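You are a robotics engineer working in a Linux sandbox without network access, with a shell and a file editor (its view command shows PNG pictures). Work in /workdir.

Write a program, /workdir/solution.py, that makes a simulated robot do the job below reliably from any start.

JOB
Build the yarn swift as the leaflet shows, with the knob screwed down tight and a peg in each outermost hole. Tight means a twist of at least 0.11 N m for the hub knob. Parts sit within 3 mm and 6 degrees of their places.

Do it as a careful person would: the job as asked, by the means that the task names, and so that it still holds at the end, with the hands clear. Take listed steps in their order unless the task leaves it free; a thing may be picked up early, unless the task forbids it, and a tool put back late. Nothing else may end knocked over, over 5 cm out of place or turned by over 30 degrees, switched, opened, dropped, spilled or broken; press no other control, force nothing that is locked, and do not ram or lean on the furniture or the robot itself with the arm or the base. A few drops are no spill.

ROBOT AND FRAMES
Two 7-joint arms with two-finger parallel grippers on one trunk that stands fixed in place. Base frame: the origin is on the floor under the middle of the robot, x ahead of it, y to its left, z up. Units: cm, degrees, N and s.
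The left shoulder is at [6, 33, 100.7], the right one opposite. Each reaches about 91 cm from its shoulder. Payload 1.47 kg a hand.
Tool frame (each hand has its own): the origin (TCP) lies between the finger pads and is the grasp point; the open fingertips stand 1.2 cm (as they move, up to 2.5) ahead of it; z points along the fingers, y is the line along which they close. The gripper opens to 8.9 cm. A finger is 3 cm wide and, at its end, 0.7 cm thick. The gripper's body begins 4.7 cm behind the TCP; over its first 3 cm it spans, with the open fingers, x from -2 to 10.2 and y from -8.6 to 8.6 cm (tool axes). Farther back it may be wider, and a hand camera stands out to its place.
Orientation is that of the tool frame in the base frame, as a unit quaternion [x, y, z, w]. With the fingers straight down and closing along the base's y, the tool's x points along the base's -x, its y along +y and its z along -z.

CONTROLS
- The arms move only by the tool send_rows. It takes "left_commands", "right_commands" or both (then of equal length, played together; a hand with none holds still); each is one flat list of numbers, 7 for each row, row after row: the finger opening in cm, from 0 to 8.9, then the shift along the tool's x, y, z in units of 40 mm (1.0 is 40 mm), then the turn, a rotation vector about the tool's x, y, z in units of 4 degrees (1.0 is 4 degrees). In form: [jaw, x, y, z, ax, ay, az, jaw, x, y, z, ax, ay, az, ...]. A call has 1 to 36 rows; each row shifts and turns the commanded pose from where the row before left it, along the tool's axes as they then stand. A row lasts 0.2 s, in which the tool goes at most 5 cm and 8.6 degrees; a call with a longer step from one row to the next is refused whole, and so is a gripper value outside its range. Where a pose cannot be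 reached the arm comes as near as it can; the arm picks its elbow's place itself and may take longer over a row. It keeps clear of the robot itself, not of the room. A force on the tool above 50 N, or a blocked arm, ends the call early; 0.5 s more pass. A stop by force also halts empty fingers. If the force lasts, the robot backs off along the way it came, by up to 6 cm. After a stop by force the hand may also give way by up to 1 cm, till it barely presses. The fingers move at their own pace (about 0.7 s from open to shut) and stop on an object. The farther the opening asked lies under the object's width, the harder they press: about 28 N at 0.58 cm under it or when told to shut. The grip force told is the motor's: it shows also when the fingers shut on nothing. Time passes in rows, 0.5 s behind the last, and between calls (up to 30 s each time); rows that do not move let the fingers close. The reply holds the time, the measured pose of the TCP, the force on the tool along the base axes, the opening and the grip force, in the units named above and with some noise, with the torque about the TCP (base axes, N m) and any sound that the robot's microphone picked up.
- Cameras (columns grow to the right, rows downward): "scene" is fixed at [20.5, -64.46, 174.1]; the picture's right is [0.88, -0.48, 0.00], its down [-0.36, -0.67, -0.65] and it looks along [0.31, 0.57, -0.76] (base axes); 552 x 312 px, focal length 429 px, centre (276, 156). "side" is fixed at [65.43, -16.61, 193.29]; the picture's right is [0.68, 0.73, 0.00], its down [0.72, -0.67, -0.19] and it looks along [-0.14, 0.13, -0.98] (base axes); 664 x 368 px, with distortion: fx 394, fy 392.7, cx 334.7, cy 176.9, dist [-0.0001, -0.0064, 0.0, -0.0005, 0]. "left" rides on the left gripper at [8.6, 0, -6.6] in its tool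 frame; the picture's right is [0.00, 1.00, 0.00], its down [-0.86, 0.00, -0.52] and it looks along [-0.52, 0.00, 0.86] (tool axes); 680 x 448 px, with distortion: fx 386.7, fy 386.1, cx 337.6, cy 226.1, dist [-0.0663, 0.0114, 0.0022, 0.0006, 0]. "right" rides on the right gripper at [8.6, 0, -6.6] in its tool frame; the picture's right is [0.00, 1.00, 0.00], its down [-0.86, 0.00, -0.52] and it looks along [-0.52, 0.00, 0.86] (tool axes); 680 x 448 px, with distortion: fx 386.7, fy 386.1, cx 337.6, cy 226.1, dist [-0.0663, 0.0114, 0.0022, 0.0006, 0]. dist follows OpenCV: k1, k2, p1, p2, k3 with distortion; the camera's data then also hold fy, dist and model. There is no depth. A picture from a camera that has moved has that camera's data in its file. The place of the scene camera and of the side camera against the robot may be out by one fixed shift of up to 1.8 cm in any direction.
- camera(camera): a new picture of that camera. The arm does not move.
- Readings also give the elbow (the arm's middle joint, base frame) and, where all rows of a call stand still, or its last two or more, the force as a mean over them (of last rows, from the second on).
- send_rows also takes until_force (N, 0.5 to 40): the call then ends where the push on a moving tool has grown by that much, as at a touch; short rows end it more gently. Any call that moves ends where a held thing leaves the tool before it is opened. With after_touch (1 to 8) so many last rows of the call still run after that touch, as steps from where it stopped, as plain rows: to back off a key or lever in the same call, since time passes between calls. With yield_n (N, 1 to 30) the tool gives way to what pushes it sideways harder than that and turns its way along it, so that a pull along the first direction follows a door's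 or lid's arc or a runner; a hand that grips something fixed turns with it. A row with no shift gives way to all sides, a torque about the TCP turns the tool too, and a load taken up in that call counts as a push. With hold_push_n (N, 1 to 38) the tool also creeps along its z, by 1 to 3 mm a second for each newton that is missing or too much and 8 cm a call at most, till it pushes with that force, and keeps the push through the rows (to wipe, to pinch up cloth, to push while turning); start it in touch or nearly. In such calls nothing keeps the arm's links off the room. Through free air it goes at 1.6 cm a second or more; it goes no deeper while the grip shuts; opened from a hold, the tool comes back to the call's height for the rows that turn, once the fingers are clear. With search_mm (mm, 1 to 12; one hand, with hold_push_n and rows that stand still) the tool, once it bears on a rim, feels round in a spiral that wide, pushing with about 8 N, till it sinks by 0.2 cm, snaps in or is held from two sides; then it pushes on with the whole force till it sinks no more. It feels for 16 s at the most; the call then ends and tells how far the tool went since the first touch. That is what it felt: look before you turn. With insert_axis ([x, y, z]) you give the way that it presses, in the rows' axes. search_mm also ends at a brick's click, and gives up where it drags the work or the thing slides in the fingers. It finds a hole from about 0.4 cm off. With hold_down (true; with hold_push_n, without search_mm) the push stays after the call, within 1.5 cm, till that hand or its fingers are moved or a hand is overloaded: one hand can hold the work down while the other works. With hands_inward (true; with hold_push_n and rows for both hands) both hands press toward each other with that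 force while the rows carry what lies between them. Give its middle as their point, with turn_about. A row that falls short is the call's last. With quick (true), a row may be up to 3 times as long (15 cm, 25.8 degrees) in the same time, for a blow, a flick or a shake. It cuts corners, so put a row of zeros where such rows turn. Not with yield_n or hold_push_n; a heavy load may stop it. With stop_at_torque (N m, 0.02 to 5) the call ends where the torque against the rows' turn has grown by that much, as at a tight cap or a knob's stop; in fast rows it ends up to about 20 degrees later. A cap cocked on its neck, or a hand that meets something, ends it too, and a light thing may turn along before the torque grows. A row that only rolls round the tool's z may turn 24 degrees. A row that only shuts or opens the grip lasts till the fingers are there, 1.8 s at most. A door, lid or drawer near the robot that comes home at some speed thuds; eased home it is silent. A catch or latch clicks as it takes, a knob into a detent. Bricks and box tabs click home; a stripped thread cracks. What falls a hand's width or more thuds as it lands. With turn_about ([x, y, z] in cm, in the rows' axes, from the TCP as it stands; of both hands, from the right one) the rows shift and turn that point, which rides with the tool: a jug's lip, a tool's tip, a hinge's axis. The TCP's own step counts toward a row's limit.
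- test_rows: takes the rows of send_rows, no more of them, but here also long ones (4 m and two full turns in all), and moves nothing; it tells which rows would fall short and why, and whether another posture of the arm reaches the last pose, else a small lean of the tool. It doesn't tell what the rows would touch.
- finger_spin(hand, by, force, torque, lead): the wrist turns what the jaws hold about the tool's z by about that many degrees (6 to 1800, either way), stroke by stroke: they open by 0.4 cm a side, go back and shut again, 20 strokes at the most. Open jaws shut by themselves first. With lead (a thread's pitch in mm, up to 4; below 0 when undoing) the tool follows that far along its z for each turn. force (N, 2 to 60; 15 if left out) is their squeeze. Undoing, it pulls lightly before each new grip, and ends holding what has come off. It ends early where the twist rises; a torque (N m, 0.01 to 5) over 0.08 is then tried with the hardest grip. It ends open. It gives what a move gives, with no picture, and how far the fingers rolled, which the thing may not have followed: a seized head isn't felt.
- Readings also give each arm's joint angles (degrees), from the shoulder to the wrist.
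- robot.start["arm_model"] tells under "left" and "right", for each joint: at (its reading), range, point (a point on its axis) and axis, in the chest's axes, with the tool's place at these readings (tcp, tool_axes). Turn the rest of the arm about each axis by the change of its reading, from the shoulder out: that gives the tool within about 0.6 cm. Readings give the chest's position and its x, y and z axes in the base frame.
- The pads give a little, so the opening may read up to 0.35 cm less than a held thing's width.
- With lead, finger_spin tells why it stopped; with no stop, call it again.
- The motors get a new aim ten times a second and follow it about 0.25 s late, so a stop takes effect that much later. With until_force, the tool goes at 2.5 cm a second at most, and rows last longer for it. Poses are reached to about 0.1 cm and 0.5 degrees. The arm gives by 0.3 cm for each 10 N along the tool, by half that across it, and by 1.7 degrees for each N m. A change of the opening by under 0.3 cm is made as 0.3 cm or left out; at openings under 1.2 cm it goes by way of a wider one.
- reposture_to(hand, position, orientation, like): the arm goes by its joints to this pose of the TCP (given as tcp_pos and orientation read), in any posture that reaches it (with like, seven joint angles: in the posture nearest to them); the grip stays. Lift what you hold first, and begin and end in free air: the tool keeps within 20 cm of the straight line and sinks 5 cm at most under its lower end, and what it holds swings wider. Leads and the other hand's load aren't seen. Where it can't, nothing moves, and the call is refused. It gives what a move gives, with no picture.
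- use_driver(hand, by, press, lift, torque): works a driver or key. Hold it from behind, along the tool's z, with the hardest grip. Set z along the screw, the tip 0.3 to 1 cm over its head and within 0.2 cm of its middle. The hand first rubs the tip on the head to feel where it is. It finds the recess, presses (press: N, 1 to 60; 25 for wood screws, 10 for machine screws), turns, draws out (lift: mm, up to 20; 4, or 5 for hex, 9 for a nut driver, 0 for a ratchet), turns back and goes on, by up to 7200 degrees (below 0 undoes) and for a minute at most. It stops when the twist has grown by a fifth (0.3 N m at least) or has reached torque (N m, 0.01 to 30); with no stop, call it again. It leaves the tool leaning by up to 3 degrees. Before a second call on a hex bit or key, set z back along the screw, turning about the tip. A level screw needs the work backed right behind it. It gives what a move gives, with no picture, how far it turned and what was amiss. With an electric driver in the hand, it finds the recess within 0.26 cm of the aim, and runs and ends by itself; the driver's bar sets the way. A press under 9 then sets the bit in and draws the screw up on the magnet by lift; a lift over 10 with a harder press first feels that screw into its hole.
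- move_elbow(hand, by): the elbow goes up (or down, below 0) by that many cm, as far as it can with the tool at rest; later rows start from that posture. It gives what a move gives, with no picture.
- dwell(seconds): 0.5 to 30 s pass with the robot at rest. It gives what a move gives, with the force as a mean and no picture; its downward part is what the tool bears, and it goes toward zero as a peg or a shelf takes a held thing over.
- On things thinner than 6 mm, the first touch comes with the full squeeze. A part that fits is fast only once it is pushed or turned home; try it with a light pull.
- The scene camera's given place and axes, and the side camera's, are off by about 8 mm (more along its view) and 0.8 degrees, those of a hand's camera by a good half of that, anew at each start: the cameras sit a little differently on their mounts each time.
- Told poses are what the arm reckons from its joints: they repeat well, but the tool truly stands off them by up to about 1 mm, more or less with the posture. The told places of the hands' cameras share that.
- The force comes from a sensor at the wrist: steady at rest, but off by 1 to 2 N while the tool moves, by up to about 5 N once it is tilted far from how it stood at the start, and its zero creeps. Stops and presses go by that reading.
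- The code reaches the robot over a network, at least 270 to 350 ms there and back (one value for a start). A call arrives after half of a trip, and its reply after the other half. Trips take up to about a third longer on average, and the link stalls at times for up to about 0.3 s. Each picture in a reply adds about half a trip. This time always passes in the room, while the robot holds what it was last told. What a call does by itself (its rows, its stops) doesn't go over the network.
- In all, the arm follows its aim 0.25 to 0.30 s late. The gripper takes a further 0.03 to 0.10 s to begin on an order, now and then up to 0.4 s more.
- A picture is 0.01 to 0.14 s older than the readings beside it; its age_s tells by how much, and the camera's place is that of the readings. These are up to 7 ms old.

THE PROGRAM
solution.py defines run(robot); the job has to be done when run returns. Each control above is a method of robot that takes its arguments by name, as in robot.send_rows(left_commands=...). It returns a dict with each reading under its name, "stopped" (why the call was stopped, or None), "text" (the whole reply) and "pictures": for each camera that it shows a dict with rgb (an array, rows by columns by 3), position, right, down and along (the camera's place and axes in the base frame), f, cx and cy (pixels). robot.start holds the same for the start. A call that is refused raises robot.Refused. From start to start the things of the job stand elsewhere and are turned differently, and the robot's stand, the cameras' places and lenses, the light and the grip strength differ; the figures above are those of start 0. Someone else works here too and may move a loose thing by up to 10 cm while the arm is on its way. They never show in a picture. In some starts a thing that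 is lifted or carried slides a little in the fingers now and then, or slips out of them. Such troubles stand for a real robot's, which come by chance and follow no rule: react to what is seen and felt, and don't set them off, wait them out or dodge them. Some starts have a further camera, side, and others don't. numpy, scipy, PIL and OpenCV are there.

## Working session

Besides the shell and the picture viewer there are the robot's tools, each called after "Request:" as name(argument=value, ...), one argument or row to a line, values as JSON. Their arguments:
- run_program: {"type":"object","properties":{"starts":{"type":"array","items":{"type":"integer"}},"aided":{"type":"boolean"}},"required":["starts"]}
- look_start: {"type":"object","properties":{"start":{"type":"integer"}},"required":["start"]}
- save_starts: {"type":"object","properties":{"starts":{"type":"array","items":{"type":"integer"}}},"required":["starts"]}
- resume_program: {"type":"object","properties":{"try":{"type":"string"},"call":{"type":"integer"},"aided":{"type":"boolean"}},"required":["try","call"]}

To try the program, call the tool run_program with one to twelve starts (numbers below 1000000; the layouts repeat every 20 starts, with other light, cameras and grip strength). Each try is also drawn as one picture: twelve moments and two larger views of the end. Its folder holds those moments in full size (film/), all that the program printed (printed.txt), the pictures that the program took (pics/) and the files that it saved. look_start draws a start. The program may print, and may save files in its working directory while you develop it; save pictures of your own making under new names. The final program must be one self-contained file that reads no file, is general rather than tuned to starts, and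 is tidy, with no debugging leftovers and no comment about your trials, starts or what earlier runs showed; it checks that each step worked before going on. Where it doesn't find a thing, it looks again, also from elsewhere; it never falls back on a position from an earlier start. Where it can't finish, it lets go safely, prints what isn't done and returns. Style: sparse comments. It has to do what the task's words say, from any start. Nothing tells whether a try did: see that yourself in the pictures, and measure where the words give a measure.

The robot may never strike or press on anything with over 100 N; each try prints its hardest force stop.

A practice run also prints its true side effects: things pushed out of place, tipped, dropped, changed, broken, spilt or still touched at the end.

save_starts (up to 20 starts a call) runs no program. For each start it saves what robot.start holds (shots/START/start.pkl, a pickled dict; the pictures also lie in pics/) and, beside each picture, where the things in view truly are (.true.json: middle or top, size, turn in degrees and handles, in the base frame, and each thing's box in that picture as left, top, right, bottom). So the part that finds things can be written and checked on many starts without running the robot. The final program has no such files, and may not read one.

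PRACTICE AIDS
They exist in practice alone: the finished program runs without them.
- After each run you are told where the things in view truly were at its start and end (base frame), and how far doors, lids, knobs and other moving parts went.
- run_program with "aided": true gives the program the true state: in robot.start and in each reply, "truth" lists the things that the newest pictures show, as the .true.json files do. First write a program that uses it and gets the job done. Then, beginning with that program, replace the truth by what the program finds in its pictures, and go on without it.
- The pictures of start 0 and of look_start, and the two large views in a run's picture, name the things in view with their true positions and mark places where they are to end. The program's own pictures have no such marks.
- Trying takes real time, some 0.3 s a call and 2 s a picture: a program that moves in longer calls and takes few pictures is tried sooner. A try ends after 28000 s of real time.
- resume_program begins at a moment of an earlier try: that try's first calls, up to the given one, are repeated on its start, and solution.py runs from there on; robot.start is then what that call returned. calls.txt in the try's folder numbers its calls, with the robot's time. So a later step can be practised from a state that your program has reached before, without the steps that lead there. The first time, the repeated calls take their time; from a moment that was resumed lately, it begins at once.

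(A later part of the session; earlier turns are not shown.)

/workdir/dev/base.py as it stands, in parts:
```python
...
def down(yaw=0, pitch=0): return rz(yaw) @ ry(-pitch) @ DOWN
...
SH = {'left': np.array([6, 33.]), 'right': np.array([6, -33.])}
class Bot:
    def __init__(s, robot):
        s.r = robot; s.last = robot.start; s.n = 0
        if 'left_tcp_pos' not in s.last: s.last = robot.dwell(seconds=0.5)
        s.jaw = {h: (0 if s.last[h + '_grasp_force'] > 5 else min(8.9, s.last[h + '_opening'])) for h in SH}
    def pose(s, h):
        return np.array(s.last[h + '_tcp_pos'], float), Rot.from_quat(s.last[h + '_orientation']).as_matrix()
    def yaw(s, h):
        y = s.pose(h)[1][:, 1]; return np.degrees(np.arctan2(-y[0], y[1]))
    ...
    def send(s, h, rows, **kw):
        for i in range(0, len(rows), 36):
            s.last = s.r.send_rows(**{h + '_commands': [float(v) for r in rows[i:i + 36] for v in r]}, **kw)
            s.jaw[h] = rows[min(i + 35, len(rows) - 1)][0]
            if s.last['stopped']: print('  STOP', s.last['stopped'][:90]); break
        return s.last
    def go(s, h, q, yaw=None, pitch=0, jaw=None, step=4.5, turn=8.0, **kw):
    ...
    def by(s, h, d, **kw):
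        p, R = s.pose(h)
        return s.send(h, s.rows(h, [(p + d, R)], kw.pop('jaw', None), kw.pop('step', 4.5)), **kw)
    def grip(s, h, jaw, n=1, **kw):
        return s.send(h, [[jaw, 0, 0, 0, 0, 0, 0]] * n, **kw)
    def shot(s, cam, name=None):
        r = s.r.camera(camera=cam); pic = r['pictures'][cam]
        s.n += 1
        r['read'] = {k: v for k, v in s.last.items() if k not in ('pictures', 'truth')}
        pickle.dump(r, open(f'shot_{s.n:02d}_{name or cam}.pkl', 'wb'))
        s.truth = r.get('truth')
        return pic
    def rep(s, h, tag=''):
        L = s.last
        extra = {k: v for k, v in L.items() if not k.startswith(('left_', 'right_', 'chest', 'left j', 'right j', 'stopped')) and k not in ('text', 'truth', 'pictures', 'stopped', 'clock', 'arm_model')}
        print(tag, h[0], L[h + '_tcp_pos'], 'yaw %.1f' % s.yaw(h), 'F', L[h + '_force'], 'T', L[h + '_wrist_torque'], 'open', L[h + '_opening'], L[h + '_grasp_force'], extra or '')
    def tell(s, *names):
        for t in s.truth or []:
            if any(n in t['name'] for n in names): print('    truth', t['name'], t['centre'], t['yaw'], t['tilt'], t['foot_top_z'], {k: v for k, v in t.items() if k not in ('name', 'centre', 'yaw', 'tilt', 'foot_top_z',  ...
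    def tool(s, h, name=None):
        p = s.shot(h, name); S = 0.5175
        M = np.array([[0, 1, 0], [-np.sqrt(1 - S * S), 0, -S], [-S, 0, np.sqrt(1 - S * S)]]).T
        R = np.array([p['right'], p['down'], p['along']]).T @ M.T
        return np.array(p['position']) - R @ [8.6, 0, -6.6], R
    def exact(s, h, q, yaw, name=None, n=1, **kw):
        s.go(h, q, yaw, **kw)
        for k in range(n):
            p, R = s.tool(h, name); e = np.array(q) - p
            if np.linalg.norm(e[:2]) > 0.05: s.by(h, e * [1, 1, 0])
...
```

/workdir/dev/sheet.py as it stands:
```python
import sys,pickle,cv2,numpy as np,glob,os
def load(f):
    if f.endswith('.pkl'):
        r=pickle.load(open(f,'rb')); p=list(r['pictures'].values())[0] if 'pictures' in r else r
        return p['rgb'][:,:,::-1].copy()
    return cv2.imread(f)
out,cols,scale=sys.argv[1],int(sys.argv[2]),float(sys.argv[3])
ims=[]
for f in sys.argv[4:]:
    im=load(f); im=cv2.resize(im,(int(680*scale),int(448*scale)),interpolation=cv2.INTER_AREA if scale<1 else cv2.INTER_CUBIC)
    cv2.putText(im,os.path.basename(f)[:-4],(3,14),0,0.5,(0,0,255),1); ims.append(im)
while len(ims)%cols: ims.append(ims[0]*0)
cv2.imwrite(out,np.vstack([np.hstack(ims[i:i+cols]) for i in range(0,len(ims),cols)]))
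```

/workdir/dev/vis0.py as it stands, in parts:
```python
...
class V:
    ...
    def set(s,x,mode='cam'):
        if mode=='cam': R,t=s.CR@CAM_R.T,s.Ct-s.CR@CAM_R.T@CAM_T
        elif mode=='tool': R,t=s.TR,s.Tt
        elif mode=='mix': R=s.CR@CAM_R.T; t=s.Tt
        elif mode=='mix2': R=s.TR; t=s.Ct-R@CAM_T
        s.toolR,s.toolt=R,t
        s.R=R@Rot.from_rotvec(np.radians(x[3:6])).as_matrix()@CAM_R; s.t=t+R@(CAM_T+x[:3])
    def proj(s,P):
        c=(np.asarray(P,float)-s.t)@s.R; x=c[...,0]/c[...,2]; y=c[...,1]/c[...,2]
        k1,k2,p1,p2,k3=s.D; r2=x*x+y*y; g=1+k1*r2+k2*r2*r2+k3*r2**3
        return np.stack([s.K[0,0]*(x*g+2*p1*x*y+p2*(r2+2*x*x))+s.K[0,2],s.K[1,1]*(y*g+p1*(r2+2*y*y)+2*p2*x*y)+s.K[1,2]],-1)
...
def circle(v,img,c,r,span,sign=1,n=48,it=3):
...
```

```bash
cd /workdir; d=$(ls -d runs/* | tail -1); echo $d; head -42 $d/printed.txt | cut -c1-200; python3 dev/sheet.py v/a.jpg 3 0.8 $d/shot_{06,07,09,10,11,17}*
```

```text
runs/008_start2
zero r [35.13, -1.83, 85.75] yaw 179.7 F [0.0, 0.0, 0.0] T [0.0, -0.02, 0.0] open 4.4 0.0 
gripped r [35.13, -1.78, 85.76] yaw 179.5 F [-0.2, 2.1, 0.3] T [0.08, -0.02, -0.05] open 2.96 27.8 
turn 2 r [35.12, -1.78, 85.75] yaw 177.8 F [-0.6, 0.2, 0.1] T [0.01, -0.02, 0.02] open 2.96 28.0 
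turn 2 r [35.09, -1.78, 85.75] yaw 175.8 F [0.1, -0.2, 0.0] T [0.0, 0.0, 0.12] open 2.88 27.9 
turn 2 r [35.09, -1.78, 85.75] yaw 173.9 F [-0.2, -0.1, 0.1] T [0.02, -0.01, 0.08] open 2.91 27.9 
turn 2 r [35.09, -1.78, 85.75] yaw 172.0 F [-0.1, -0.2, 0.0] T [0.04, 0.0, 0.06] open 2.91 28.4 
turn 2 r [35.09, -1.78, 85.75] yaw 170.2 F [-0.1, -0.2, 0.1] T [-0.03, 0.01, 0.23] open 2.91 27.6 
turn 2 r [35.08, -1.78, 85.75] yaw 168.2 F [0.0, -0.1, 0.0] T [0.01, -0.01, 0.13] open 2.96 27.7 
    truth swift foot [35.1, -1.8, 79.5] -39.0 0 [75.3, 83.6] 
    truth hub knob [35.1, -1.8, 83.7] 104.0 0 [82.4, 84.9] 
    truth swift foot [35.1, -1.8, 79.5] -39.0 0 [75.3, 83.6] 
    truth swift arm [35.1, -1.7, 81.4] 131.0 0 [80.5, 82.3] 
    truth swift arm [35.1, -1.8, 81.4] -140.0 180 [80.5, 82.3] 
at peg r [45.16, -22.31, 85.26] yaw -89.8 F [0.0, -0.1, 0.1] T [0.02, -0.01, 0.0] open 4.0 0.0 
grip r [45.14, -22.31, 85.27] yaw -89.8 F [-0.2, 0.1, 0.4] T [-0.02, 0.0, 0.0] open 2.03 27.9 
pull r [45.13, -22.32, 85.82] yaw -89.8 F [0.0, 0.0, 0.1] T [0.0, -0.01, 0.0] open 2.03 28.3 
pull r [45.16, -22.35, 86.35] yaw -89.8 F [-0.2, -0.1, 0.2] T [0.0, -0.03, 0.0] open 2.03 27.9 
pull r [45.12, -22.31, 86.77] yaw -89.8 F [-0.1, -0.2, -0.4] T [0.03, -0.03, 0.0] open 2.03 27.9 
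lift r [45.15, -22.26, 96.83] yaw -89.8 F [0.0, -0.2, -0.2] T [0.02, 0.0, 0.0] open 2.03 28.0 
    truth skein peg [25.1, 9.9, 87.6] 90.0 1 [82.9, 92.4] 
    truth skein peg [53.2, -22.1, 80.1] 90.0 0 [75.4, 84.9] 
    truth skein peg [45.3, -30.2, 80.1] 90.0 0 [75.4, 84.9] 
    truth skein peg [53.3, -30.1, 80.1] 90.0 0 [75.4, 84.9] 
  STOP stopped in row 10 (right hand): the force on the tool changed by as much as was asked; the
lowered r [25.01, 9.8, 91.27] yaw -90.3 F [-0.5, 0.5, 0.6] T [0.01, 0.0, 0.0] open 2.03 28.2 
    truth swift arm [35.1, -1.7, 81.5] 131.0 3 [79.6, 83.4] 
    truth swift arm [35.1, -1.8, 81.5] -140.0 177 [80.4, 82.6] 
    truth skein peg [25.1, 10.0, 86.2] 90.0 1 [81.4, 90.9] 
    truth skein peg [53.2, -22.1, 80.1] 90.0 0 [75.4, 84.9] 
    truth skein peg [45.3, -30.2, 80.1] 90.0 0 [75.4, 84.9] 
    truth skein peg [53.3, -30.1, 80.1] 90.0 0 [75.4, 84.9] 
    truth swift arm [35.1, -1.8, 81.4] 131.0 0 [80.5, 82.3] 
    truth swift arm [35.1, -1.8, 81.4] -141.0 180 [80.5, 82.3] 
    truth skein peg [25.0, 10.0, 85.5] 91.0 0 [80.8, 90.3] 
    truth skein peg [53.2, -22.1, 80.1] 90.0 0 [75.4, 84.9] 
    truth skein peg [45.3, -30.2, 80.1] 90.0 0 [75.4, 84.9] 
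    truth skein peg [53.3, -30.1, 80.1] 90.0 0 [75.4, 84.9] 
at peg r [53.24, -22.15, 85.38] yaw -89.7 F [-0.3, 0.1, 0.0] T [-0.01, -0.05, 0.0] open 4.0 0.1 
grip r [53.24, -22.16, 85.41] yaw -89.7 F [-0.3, -0.1, 0.2] T [0.0, -0.03, -0.01] open 2.03 28.2 
pull r [53.21, -22.18, 85.85] yaw -89.7 F [-0.2, -0.3, -0.1] T [0.04, -0.03, -0.01] open 2.03 28.3 
pull r [53.21, -22.19, 86.35] yaw -89.7 F [-0.2, 0.2, -0.1] T [-0.02, -0.03, -0.01] open 2.03 27.6 
pull r [53.23, -22.18, 86.9] yaw -89.7 F [-0.1, -0.4, 0.1] T [0.06, -0.02, 0.0] open 2.03 27.9 
```

View /workdir/v/a.jpg

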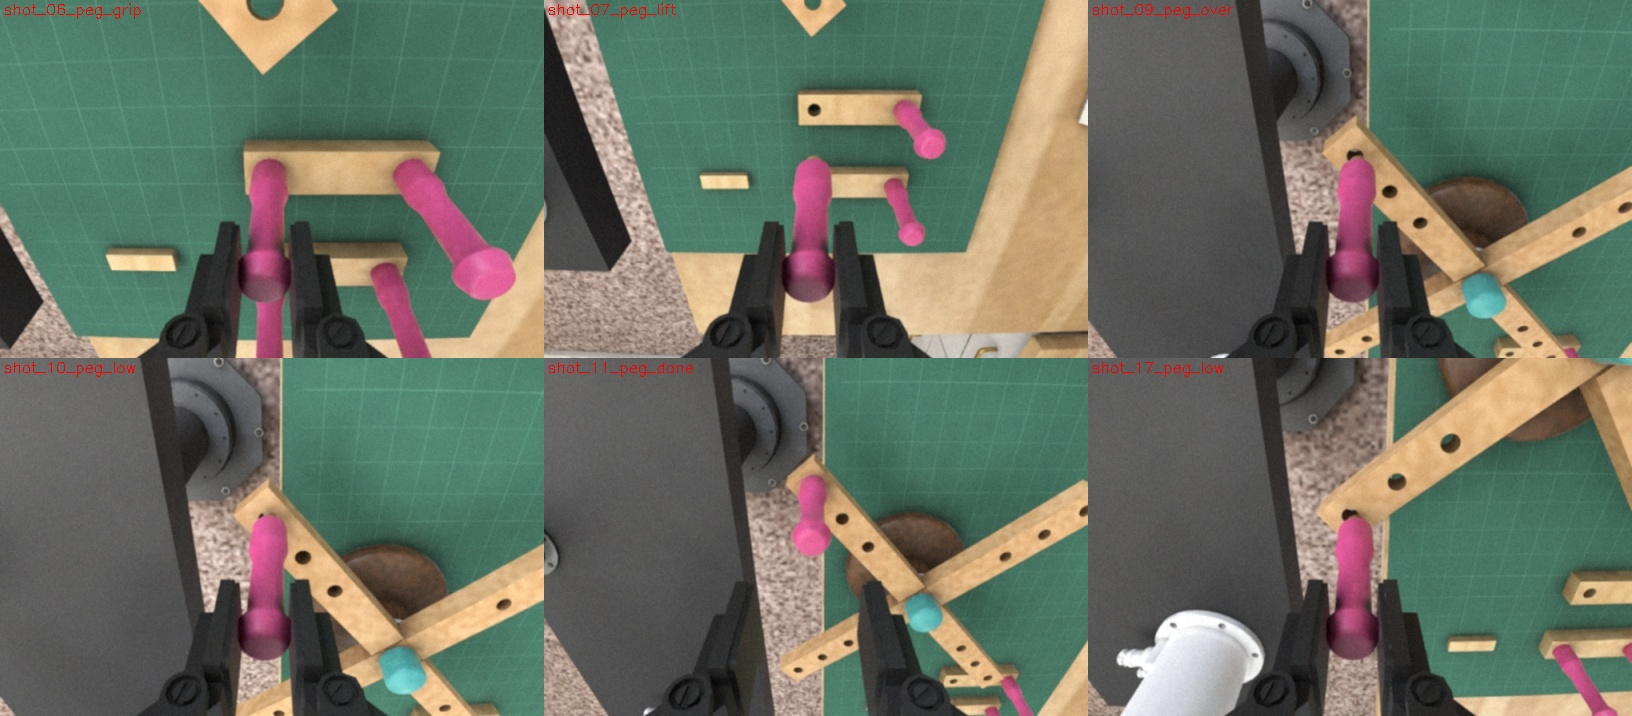

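```bash
cd /workdir
cat dev/base.py > solution.py; cat >> solution.py <<'E'

def run(robot):
    b = Bot(robot); b.shot('right')
    foot=np.array([35.1,-1.8]); h='right'
    b.go(h,[*foot,94],-180)
    def log(tag):
        p,R=b.tool(h); q,Q=b.pose(h)
        print(tag,'cam',p,'read',q,'diff',p-q,'rot',np.degrees(Rot.from_matrix(R@down(-180).T).as_rotvec()),b.last[h+'_joint angles'])
    log('0')
    for d in ([.04,0,0],[-.04,0,0],[0,.04,0],[0,-.04,0],[0,0,-.1]):
        for k in range(5): b.by(h,d); log(str(d))
    b.exact(h,[*foot,90],-180); b.by(h,[0,0,-4.5],step=1); 
    b.grip(h,0); b.grip(h,0,8); b.rep(h,'gripped')
    for k in range(14):
        b.send(h,[[0,0,0,0,0,0,0.25]]*4); b.last=robot.dwell(seconds=1); b.shot(h)
        print('turn',round(b.yaw(h),1),b.last[h+'_wrist_torque'],b.last[h+'_force'],b.last[h+'_opening'],[(t['name'][-4:],t['yaw']) for t in b.truth if t['name'][-4:] in('foot','knob',' arm')], b.last.get('sound',''))
E
```

```text
(no output)
```

Request:
resume_program(
  try="007_start2",
  call=119,
  aided=true,
)

```text
start 2: the program ran to its end; ended at 437 s after 101 calls; force stops 0; side effects: swift knob is still touched; picture: runs/009_start2/film.png
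truly, at the start (base frame, cm): swift foot middle [34.2, 3.3, 79.5], turned -32.0 degrees; hub spacer middle [54.2, 2.7, 76.4], turned -136.0 degrees; slip washer middle [35.8, -30.3, 76.3], turned 90.0 degrees; swift arm middle [46.2, 17.8, 76.2], turned 175.0 degrees; swift arm middle [45.4, 35.8, 76.2], turned -180.0 degrees; skein peg middle [45.2, -22.2, 80.1], turned 90.0 degrees; skein peg middle [53.2, -22.1, 80.1], turned 90.0 degrees; skein peg middle [45.3, -30.2, 80.1], turned 90.0 degrees; skein peg middle [53.3, -30.1, 80.1], turned 90.0 degrees; hub knob middle [36.2, -15.6, 76.5], turned -53.0 degrees; swift project board middle [45.1, 2.8, 75.4], turned -90.0 degrees; yarn swift leaflet middle [81.0, -2.5, 87.3], turned -88.0 degrees
truly, at the end (base frame, cm): swift foot middle [35.1, -1.9, 79.5], turned -53.0 degrees; hub spacer middle [35.1, -1.9, 79.0], turned -157.0 degrees; swift arm middle [35.1, -1.9, 81.4], turned 117.0 degrees; swift arm middle [35.1, -1.9, 81.4], turned -154.0 degrees; skein peg middle [45.2, -22.2, 80.1], turned 90.0 degrees; skein peg middle [53.2, -22.1, 80.1], turned 90.0 degrees; skein peg middle [45.3, -30.2, 80.1], turned 90.0 degrees; skein peg middle [53.3, -30.1, 80.1], turned 90.0 degrees; hub knob middle [35.1, -1.9, 83.7], turned 90.0 degrees; swift project board middle [45.1, 2.8, 75.4], turned -90.0 degrees
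.18  0.21] [28.3, -6.6, 18.1, 128.7, 2.3, 57.6, 44.8]
[0, 0, -0.1] cam [35.17 -1.7  93.79] read [35.13 -1.81 93.78] diff [0.04 0.11 0.01] rot [-0.15 -0.17  0.2 ] [28.3, -6.5, 18.1, 128.8, 2.3, 57.4, 44.8]
[0, 0, -0.1] cam [35.17 -1.73 93.68] read [35.14 -1.83 93.69] diff [ 0.03  0.1  -0.01] rot [-0.14 -0.18  0.19] [28.3, -6.5, 18.1, 128.9, 2.3, 57.3, 44.9]
[0, 0, -0.1] cam [35.17 -1.71 93.58] read [35.16 -1.82 93.6 ] diff [ 0.01  0.11 -0.02] rot [-0.15 -0.19  0.21] [28.3, -6.4, 18.1, 129.0, 2.3, 57.1, 44.9]
[0, 0, -0.1] cam [35.18 -1.72 93.49] read [35.15 -1.82 93.5 ] diff [ 0.03  0.1  -0.01] rot [-0.14 -0.19  0.2 ] [28.3, -6.3, 18.2, 129.1, 2.2, 56.9, 44.9]
gripped r [35.1, -1.81, 85.52] yaw 179.7 F [-0.4, 2.5, 0.1] T [0.03, -0.01, -0.06] open 2.96 28.2 
turn 175.9 [-0.05, -0.03, 0.04] [-0.2, 0.1, 0.2] 2.88 [('foot', -40.0), (' arm', 130.0), (' arm', -141.0), ('knob', 108.0)] 
turn 171.9 [0.02, -0.02, 0.06] [-0.2, -0.1, -0.2] 2.88 [('foot', -40.0), (' arm', 130.0), (' arm', -141.0), ('knob', 105.0)] 
turn 168.1 [-0.04, -0.05, 0.17] [-0.4, 0.0, 0.0] 2.96 [('foot', -40.0), (' arm', 130.0), (' arm', -141.0), ('knob', 103.0)] 
turn 164.1 [0.0, -0.04, 0.23] [-0.3, 0.1, -0.2] 2.88 [('foot', -42.0), (' arm', 128.0), (' arm', -143.0), ('knob', 101.0)] 
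turn 160.0 [0.07, -0.02, 0.18] [-2.6, 0.8, 0.3] 2.88 [('foot', -46.0), (' arm', 124.0), (' arm', -147.0), ('knob', 97.0)] 
turn 156.5 [-0.02, -0.05, 0.2] [-0.2, -0.3, -0.1] 2.88 [('foot', -50.0), (' arm', 121.0), (' arm', -150.0), ('knob', 94.0)] 
turn 151.9 [-0.03, -0.03, 0.16] [-0.4, 0.2, 0.0] 2.96 [('foot', -53.0), (' arm', 118.0), (' arm', -153.0), ('knob', 91.0)] 
turn 148.2 [-0.04, -0.01, 0.29] [-0.3, 0.1, -0.1] 2.96 [('foot', -53.0), (' arm', 118.0), (' arm', -153.0), ('knob', 90.0)] 
turn 144.4 [0.05, -0.06, 0.25] [-0.4, -0.3, 0.0] 2.96 [('foot', -53.0), (' arm', 118.0), (' arm', -153.0), ('knob', 90.0)] 
turn 140.0 [0.0, -0.03, 0.19] [-0.2, 0.0, -0.1] 3.01 [('foot', -53.0), (' arm', 118.0), (' arm', -154.0), ('knob', 90.0)] 
turn 136.0 [-0.1, 0.07, 0.07] [0.2, 0.4, 0.1] 3.01 [('foot', -53.0), (' arm', 117.0), (' arm', -154.0), ('knob', 90.0)] 
turn 131.7 [0.0, -0.02, 0.05] [-0.2, 0.1, 0.0] 3.01 [('foot', -53.0), (' arm', 117.0), (' arm', -154.0), ('knob', 90.0)] 
turn 127.8 [-0.02, -0.04, 0.04] [0.1, -0.6, 0.0] 2.96 [('foot', -53.0), (' arm', 117.0), (' arm', -154.0), ('knob', 90.0)] 
turn 123.7 [0.02, -0.03, 0.03] [-0.2, 0.0, 0.0] 2.96 [('foot', -53.0), (' arm', 117.0), (' arm', -154.0), ('knob', 90.0)]
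```

```bash
cd /workdir; d=$(ls -d runs/* | tail -1); echo $d; head -22 $d/printed.txt | cut -c1-200
```

```text
runs/009_start2
0 cam [35.16 -1.71 93.98] read [35.14 -1.82 94.  ] diff [ 0.02  0.11 -0.02] rot [-0.14 -0.21  0.26] [28.4, -6.7, 18.0, 128.6, 2.4, 57.7, 44.6]
[0.04, 0, 0] cam [35.16 -1.7  93.98] read [35.15 -1.81 93.99] diff [ 0.01  0.11 -0.01] rot [-0.14 -0.2   0.19] [28.4, -6.7, 18.1, 128.6, 2.3, 57.8, 44.8]
[0.04, 0, 0] cam [35.29 -1.77 93.99] read [35.25 -1.84 94.  ] diff [ 0.04  0.07 -0.01] rot [-0.12 -0.2   0.19] [28.3, -6.6, 18.0, 128.5, 2.3, 57.8, 44.7]
[0.04, 0, 0] cam [35.28 -1.78 93.99] read [35.25 -1.84 93.99] diff [ 0.03  0.06 -0.  ] rot [-0.13 -0.2   0.2 ] [28.3, -6.6, 18.0, 128.5, 2.3, 57.8, 44.7]
[0.04, 0, 0] cam [35.28 -1.77 93.99] read [35.25 -1.84 93.99] diff [0.03 0.07 0.  ] rot [-0.13 -0.2   0.2 ] [28.3, -6.6, 18.0, 128.5, 2.3, 57.8, 44.7]
[0.04, 0, 0] cam [35.4  -1.68 94.01] read [35.39 -1.78 94.03] diff [ 0.01  0.1  -0.02] rot [-0.13 -0.19  0.22] [28.3, -6.3, 18.0, 128.2, 2.2, 57.8, 44.7]
[-0.04, 0, 0] cam [35.39 -1.68 94.01] read [35.37 -1.78 94.03] diff [ 0.02  0.1  -0.02] rot [-0.13 -0.19  0.22] [28.3, -6.3, 18.0, 128.2, 2.2, 57.8, 44.7]
[-0.04, 0, 0] cam [35.29 -1.75 94.  ] read [35.26 -1.86 93.99] diff [0.03 0.11 0.01] rot [-0.13 -0.21  0.2 ] [28.3, -6.6, 18.0, 128.5, 2.3, 57.8, 44.7]
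[-0.04, 0, 0] cam [35.29 -1.74 94.  ] read [35.26 -1.86 94.  ] diff [ 0.03  0.12 -0.  ] rot [-0.13 -0.21  0.2 ] [28.3, -6.6, 18.0, 128.5, 2.3, 57.8, 44.7]
[-0.04, 0, 0] cam [35.17 -1.73 94.01] read [35.15 -1.83 94.  ] diff [0.02 0.1  0.01] rot [-0.14 -0.18  0.22] [28.4, -6.7, 18.1, 128.6, 2.3, 57.7, 44.8]
[-0.04, 0, 0] cam [35.17 -1.73 94.01] read [35.16 -1.83 94.01] diff [0.01 0.1  0.  ] rot [-0.14 -0.17  0.21] [28.4, -6.7, 18.1, 128.6, 2.3, 57.8, 44.8]
[0, 0.04, 0] cam [35.17 -1.73 94.01] read [35.16 -1.83 94.01] diff [0.01 0.1  0.  ] rot [-0.14 -0.17  0.21] [28.4, -6.7, 18.1, 128.6, 2.3, 57.8, 44.8]
[0, 0.04, 0] cam [35.2  -1.63 93.98] read [35.2  -1.73 94.01] diff [ 0.    0.1  -0.03] rot [-0.13 -0.2   0.21] [28.4, -6.5, 18.1, 128.4, 2.3, 57.8, 44.9]
[0, 0.04, 0] cam [35.19 -1.64 93.98] read [35.2  -1.74 94.  ] diff [-0.01  0.1  -0.02] rot [-0.13 -0.2   0.21] [28.4, -6.5, 18.1, 128.4, 2.3, 57.8, 44.9]
[0, 0.04, 0] cam [35.19 -1.64 93.98] read [35.2  -1.74 94.  ] diff [-0.01  0.1  -0.02] rot [-0.13 -0.2   0.21] [28.4, -6.5, 18.1, 128.4, 2.3, 57.8, 44.9]
[0, 0.04, 0] cam [35.15 -1.49 94.01] read [35.15 -1.58 94.  ] diff [-0.    0.09  0.01] rot [-0.13 -0.16  0.2 ] [28.5, -6.4, 18.2, 128.3, 2.3, 57.8, 45.1]
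[0, -0.04, 0] cam [35.15 -1.49 94.01] read [35.15 -1.59 94.  ] diff [-0.    0.1   0.01] rot [-0.13 -0.16  0.2 ] [28.4, -6.4, 18.2, 128.3, 2.3, 57.8, 45.1]
[0, -0.04, 0] cam [35.11 -1.59 94.  ] read [35.09 -1.71 93.99] diff [0.02 0.12 0.01] rot [-0.13 -0.2   0.2 ] [28.4, -6.6, 18.2, 128.5, 2.3, 57.8, 45.0]
[0, -0.04, 0] cam [35.11 -1.59 94.  ] read [35.09 -1.69 94.  ] diff [ 0.02  0.1  -0.  ] rot [-0.13 -0.2   0.2 ] [28.4, -6.6, 18.2, 128.5, 2.3, 57.8, 45.0]
[0, -0.04, 0] cam [35.17 -1.7  94.  ] read [35.17 -1.81 93.99] diff [-0.    0.11  0.01] rot [-0.14 -0.18  0.19] [28.3, -6.7, 18.1, 128.6, 2.3, 57.8, 44.8]
[0, -0.04, 0] cam [35.17 -1.71 94.01] read [35.17 -1.81 94.  ] diff [0.   0.1  0.01] rot [-0.14 -0.18  0.2 ] [28.4, -6.7, 18.1, 128.6, 2.3, 57.8, 44.8]
[0, 0, -0.1] cam [35.16 -1.71 93.88] read [35.16 -1.82 93.88] diff [0.   0.11 0.  ] rot [-0.15 -0.18  0.21] [28.3, -6.6, 18.1, 128.7, 2.3, 57.6, 44.8]
```

```bash
cd /workdir
cat dev/base.py > solution.py; cat >> solution.py <<'E'

def run(robot):
    b = Bot(robot); b.truth = robot.start['truth']
    h='right'; spot=np.array([45,-8,104.])
    b.go('left',[42,25,105],265); b.go('left',[45,3,103],270,59); b.rep('left')
    for name,xy,z,w,hang in (('peg',[45.2,-22.2],85.3,2.2,6),('knob',[36.2,-15.6],79.2,3,3)):
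        b.go(h,[*xy,97],-180,jaw=w+2)
        b.exact(h,[*xy,z+4],-180,name); b.by(h,[0,0,-4],step=1,until_force=6); b.grip(h,0)
        b.by(h,[0,0,102-z]); b.go(h,spot+[0,0,hang-4],-180); b.last=robot.dwell(seconds=2); b.rep(h)
        b.shot('left',name+'_side'); b.shot(h,name+'_own'); b.tell(name)
        b.go(h,spot+[0,0,hang-4+4],-180); b.shot('left',name+'_below'); b.tell(name)
        b.go(h,[*xy,102],-180); b.exact(h,[*xy,z+2.5],-180); b.by(h,[0,0,-2.5],step=.3,until_force=4); b.grip(h,w+2); b.by(h,[0,0,15])
    b.go(h,[35,-35,105],-180)
    b.go('left',[38,25,100],270,45); b.go('left',[34.2,17,86],270,45); b.shot('left','foot_side'); b.rep('left')
    b.go('left',[34.2,11,86],270,45); b.shot('left','foot_side')
E
```

```text
(no output)
```

Request:
run_program(
  starts=[2],
  aided=true,
)

```text
start 2: the program ran to its end; ended at 79 s after 48 calls; force stops 0; side effects: none; picture: runs/010_start2/film.png
truly, at the start (base frame, cm): swift foot middle [34.2, 3.3, 79.5], turned -32.0 degrees; hub spacer middle [54.2, 2.7, 76.4], turned -136.0 degrees; slip washer middle [35.8, -30.3, 76.3], turned 90.0 degrees; swift arm middle [46.2, 17.8, 76.2], turned 175.0 degrees; swift arm middle [45.4, 35.8, 76.2], turned -180.0 degrees; skein peg middle [45.2, -22.2, 80.1], turned 90.0 degrees; skein peg middle [53.2, -22.1, 80.1], turned 90.0 degrees; skein peg middle [45.3, -30.2, 80.1], turned 90.0 degrees; skein peg middle [53.3, -30.1, 80.1], turned 90.0 degrees; hub knob middle [36.2, -15.6, 76.5], turned -53.0 degrees; swift project board middle [45.1, 2.8, 75.4], turned -90.0 degrees; yarn swift leaflet middle [81.0, -2.5, 87.3], turned -88.0 degrees
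truly, at the end (base frame, cm): swift foot middle [34.2, 3.3, 79.5], turned -32.0 degrees; hub spacer middle [54.2, 2.7, 76.4], turned -136.0 degrees; slip washer middle [35.8, -30.3, 76.3], turned 90.0 degrees; swift arm middle [46.2, 17.8, 76.2], turned 175.0 degrees; swift arm middle [45.4, 35.8, 76.2], turned -180.0 degrees; skein peg middle [45.3, -22.2, 80.1], turned 91.0 degrees; skein peg middle [53.2, -22.1, 80.1], turned 90.0 degrees; skein peg middle [45.3, -30.2, 80.1], turned 90.0 degrees; skein peg middle [53.3, -30.1, 80.1], turned 90.0 degrees; hub knob middle [36.2, -15.7, 76.5], turned -53.0 degrees; swift project board middle [45.1, 2.8, 75.4], turned -90.0 degrees
 l [45.15, 3.04, 103.0] yaw -90.0 F [-0.8, -0.5, 0.8] T [0.14, -0.07, 0.11] open 8.88 0.1 
 r [44.88, -7.95, 105.95] yaw -179.9 F [0.1, 0.0, 0.0] T [0.0, 0.01, -0.01] open 2.03 27.8 
    truth skein peg [45.0, -7.9, 100.7] 91.0 1 [96.0, 105.5] 
    truth skein peg [53.2, -22.1, 80.1] 90.0 0 [75.4, 84.9] 
    truth skein peg [45.3, -30.2, 80.1] 90.0 0 [75.4, 84.9] 
    truth skein peg [53.3, -30.1, 80.1] 90.0 0 [75.4, 84.9] 
    truth skein peg [45.2, -7.9, 104.8] 91.0 1 [100.1, 109.6] 
    truth skein peg [53.2, -22.1, 80.1] 90.0 0 [75.4, 84.9] 
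    truth skein peg [45.3, -30.2, 80.1] 90.0 0 [75.4, 84.9] 
    truth skein peg [53.3, -30.1, 80.1] 90.0 0 [75.4, 84.9] 
 r [44.96, -7.9, 103.0] yaw -179.8 F [0.0, 0.0, -0.2] T [-0.01, -0.01, -0.01] open 2.91 28.1 
    truth hub knob [45.0, -7.9, 100.3] -53.0 0 [99.1, 101.6] 
    truth hub knob [45.0, -8.0, 104.4] -53.0 1 [103.1, 105.7] 
 l [34.21, 17.0, 85.93] yaw -90.2 F [-0.2, -0.2, 0.7] T [0.09, -0.03, 0.04] open 8.88 0.1
```

```bash
cd /workdir; d=$(ls -d runs/* | tail -1); echo $d; python3 dev/sheet.py v/a.jpg 3 0.9 $d/shot_*{side,below}*
```

```text
runs/010_start2
```

View /workdir/v/a.jpg

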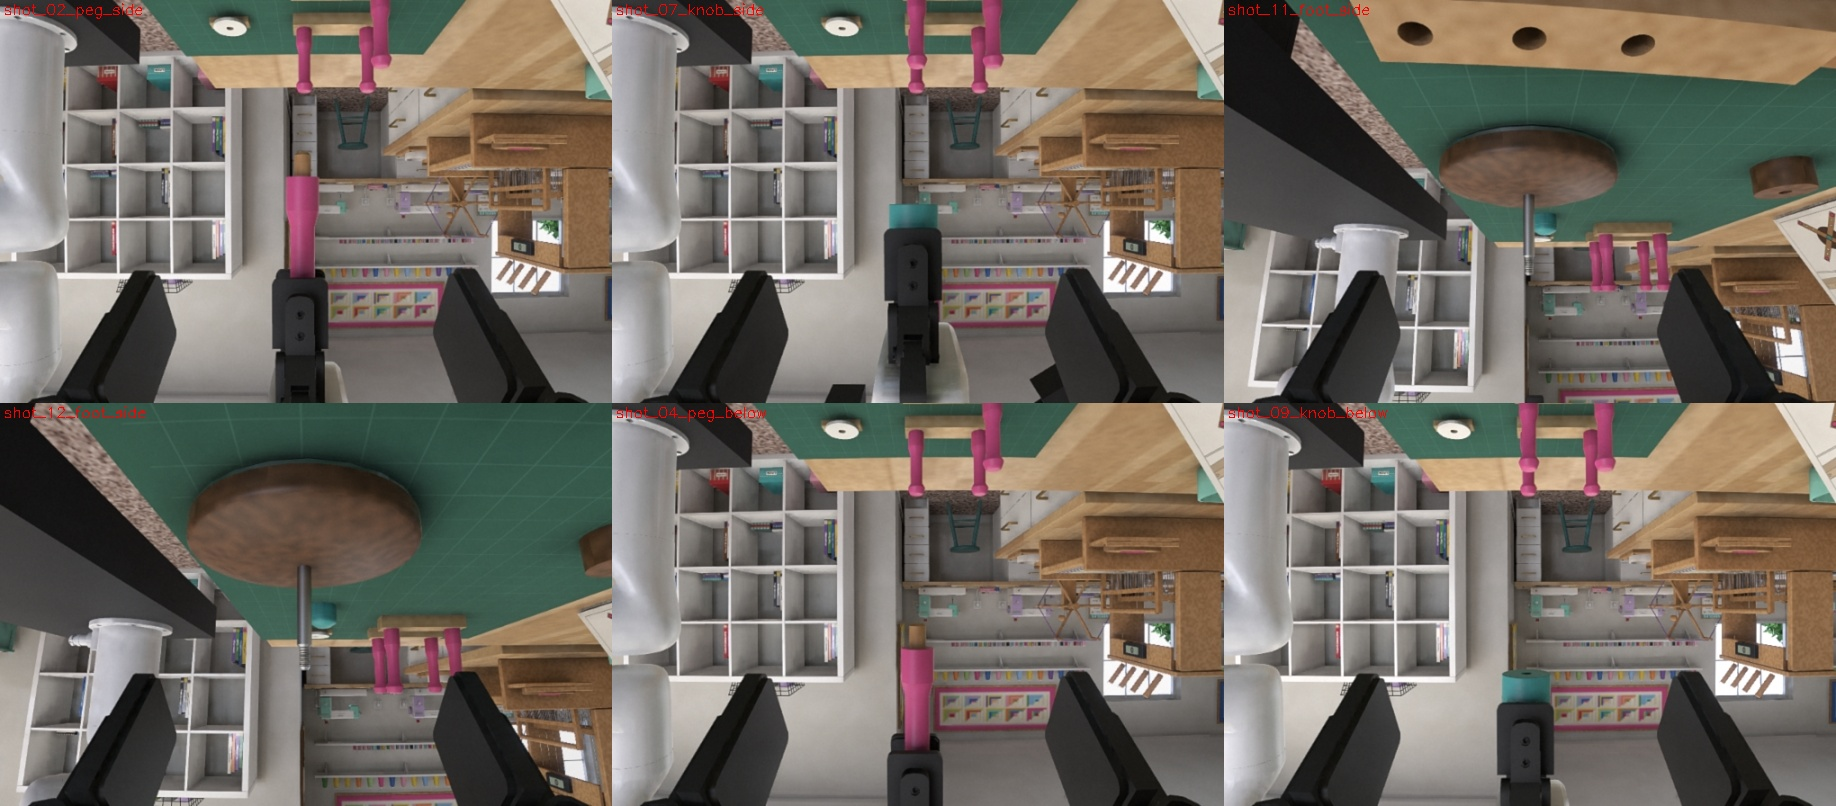

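```bash
cd /workdir; cat > /tmp/prof.py <<'E'
import sys; sys.path.insert(0,'dev')
from vis0 import *
def vert(f,x,c,w,z0,z1,res=0.016):
    v=V(f); v.set(np.array(x))
    d=np.array(c)-v.t[:2]; d/=np.linalg.norm(d); u=np.array([d[1],-d[0],0])
    a,z=np.meshgrid(np.arange(-w,w,res),np.arange(z1,z0,-res))
    P=np.array([*c,0])+a[...,None]*u+z[...,None]*[0,0,1]
    uv=v.proj(P).astype(np.float32)
    im=cv2.remap(v.rgb,uv[...,0],uv[...,1],cv2.INTER_CUBIC)[...,::-1].copy()
    im=(255*(im/255.)**0.7).astype(np.uint8)
    for zz in np.arange(np.ceil(z0),z1,1):
        y=int((z1-zz)/res); cv2.line(im,(0,y),(25,y),(0,255,255)); cv2.putText(im,str(int(zz)),(0,y-2),0,.4,(0,255,255))
        for aa in np.arange(-int(w),w,.5): cv2.circle(im,(int((aa+w)/res),y),1,(0,255,255),-1)
    return im
L=[0,0.037,-0.189,-0.16,-0.151,0.289]; R=[0.192,0.249,0,0.077,0,0.156]
a=[vert('runs/010_start2/shot_02_peg_side.pkl',L,[45.05,-7.9],2,95,106),vert('runs/010_start2/shot_07_knob_side.pkl',L,[45.0,-7.9],2.5,96,107),
 vert('runs/003_start2/shot_06_pegs_side.pkl',R,[45.2,-22.2],2,75,86), vert('runs/010_start2/shot_12_foot_side.pkl',L,[34.2,3.3],7.5,74,85)]
cv2.imwrite('v/a.jpg',np.hstack(a))
E
python3 /tmp/prof.py
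```

```text
Traceback (most recent call last):
  File "/tmp/prof.py", line 17, in <module>
    vert('runs/003_start2/shot_06_pegs_side.pkl',R,[45.2,-22.2],2,75,86), vert('runs/010_start2/shot_12_foot_side.pkl',L,[34.2,3.3],7.5,74,85)]
    ~~~~^^^^^^^^^^^^^^^^^^^^^^^^^^^^^^^^^^^^^^^^^^^^^^^^^^^^^^^^^^^^^^^^
  File "/tmp/prof.py", line 4, in vert
    v=V(f); v.set(np.array(x))
  File "/workdir/dev/vis0.py", line 10, in __init__
    d=pickle.load(open(f,'rb')); h=list(d['pictures'])[0]; s.r=r=d['read']; s.h=h; s.truth=d.get('truth')
                                                                 ~^^^^^^^^
KeyError: 'read'
```

View /workdir/v/a.jpg

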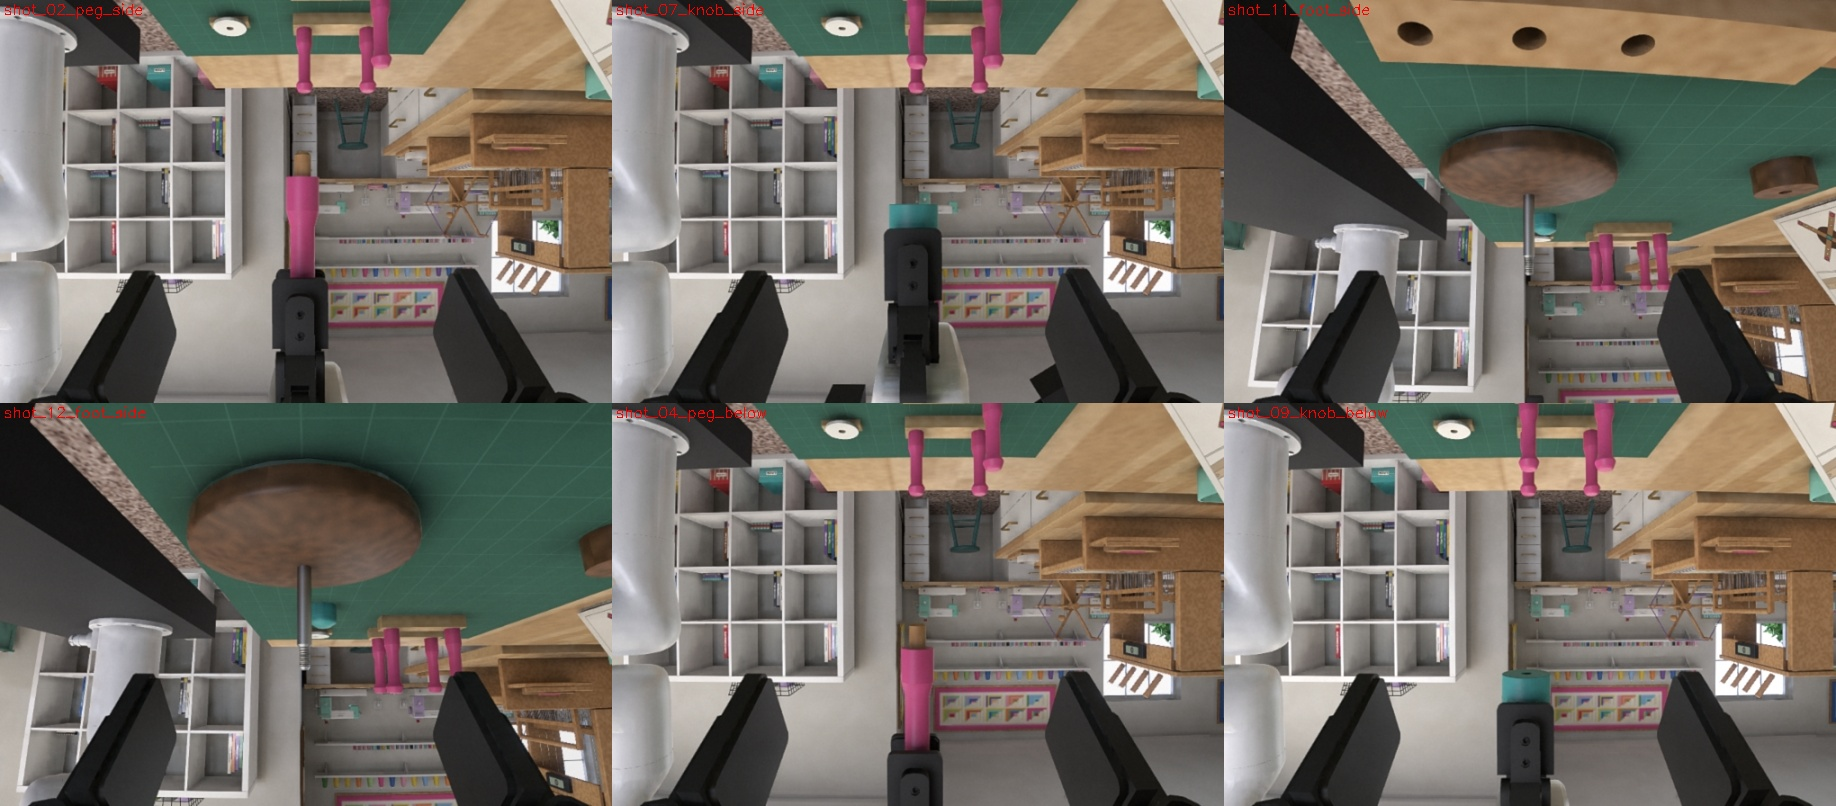

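```bash
cd /workdir; sed -i "s/s.r=r=d\['read'\]/s.r=r=d.get('read',{h+'_orientation':[0,1,0,0],h+'_tcp_pos':[0,0,0]})/" dev/vis0.py; rm -f v/a.jpg; python3 /tmp/prof.py
```

```text
(no output)
```

View /workdir/v/a.jpg

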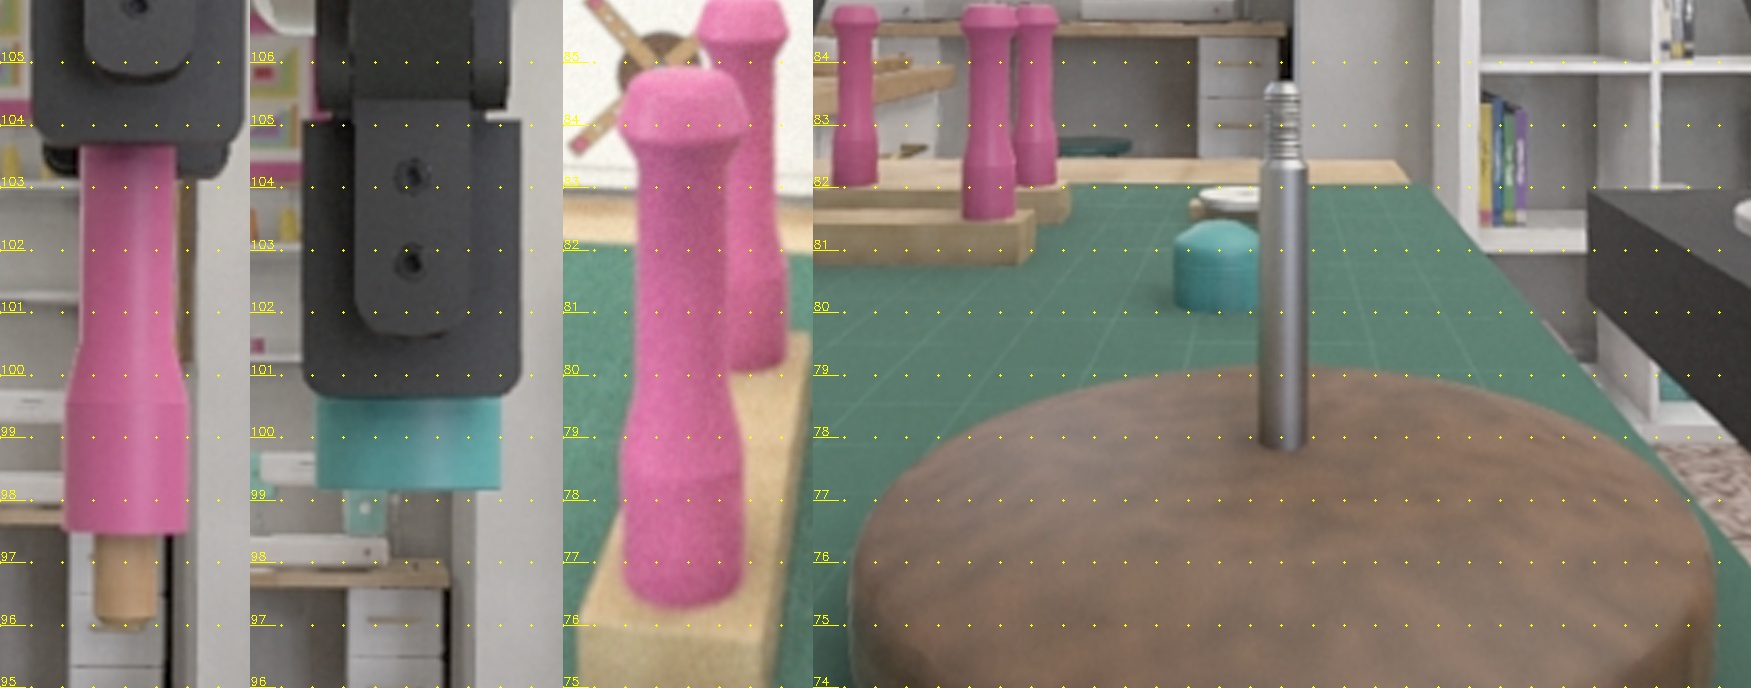

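```bash
cd /workdir
cat dev/base.py > solution.py; cat >> solution.py <<'E'

def run(robot):
    b = Bot(robot); b.truth = robot.start['truth']
    def known(): 
        for t in b.truth: seen[(t['name'],tuple(t['centre']))]=t
    seen={}; known()
    b.go('left',[46,38,111],180,-26); b.shot('left','open'); known()
    b.go('right',[46,-24,111],180,-26); b.shot('right','open'); known()
    b.grip('left',0); b.shot('left','survey'); b.grip('right',0); b.shot('right','survey')
    b.go('right',[46,-2,111],180,-26); b.shot('right','survey'); known(); b.go('right',[40,-30,108],180)
    b.go('left',[46,16,111],180,-26); b.shot('left','survey'); known()
    T=lambda n:[np.array(t['centre']) for t in seen.values() if n in t['name']]
    A=min(T('arm'),key=lambda p:p[1]); B=max(T('arm'),key=lambda p:p[1]); M=(A+B)/2
    for k,yaw in enumerate((60,120,180,240,290)):
        b.go('left',[min(M[0],52),M[1],[87,94][k%2] if k<3 else 94],yaw,[0,-15,0,12,0][k],jaw=[8.9,6,8.9,4.5,3][k]); b.shot('left','cal')
    b.go('left',[35,40,105],180)
    for name,z,w in (('foot',89,3),('spacer',88,6.4),('knob',88,5),('washer',88,6.2),('peg',90,4)):
        p=T(name)[0]; h='right'
        if np.linalg.norm(p[:2]-SH[h])>66: h='left'; b.go('right',[35,-35,105],180)
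        b.go(h,[*p[:2],z+4],-100 if h=='right' else 100,jaw=w); b.by(h,[0,0,-4]); b.shot(h,name); b.by(h,[0,0,6])
        if h=='left': b.go('left',[35,40,105],180)
    pickle.dump(list(seen.values()),open('truth.pkl','wb'))
E
python3 - <<'E'
import pickle,cv2,numpy as np
def crop(f,x0,x1,y0=250,y1=448,s=4):
    im=list(pickle.load(open(f,'rb'))['pictures'].values())[0]['rgb'][y0:y1,x0:x1,::-1]
    im=(255*(im/255.)**0.55).astype(np.uint8)
    return cv2.resize(im,None,fx=s,fy=s,interpolation=cv2.INTER_CUBIC)
cv2.imwrite('v/a.jpg',np.hstack([crop('runs/003_start2/shot_04_spacer.pkl',40,200),crop('runs/004_start2/shot_18_Ljaw.pkl',150,290),crop('runs/004_start2/shot_21_Ljaw.pkl',260,420)]))
E
```

```text
(no output)
```

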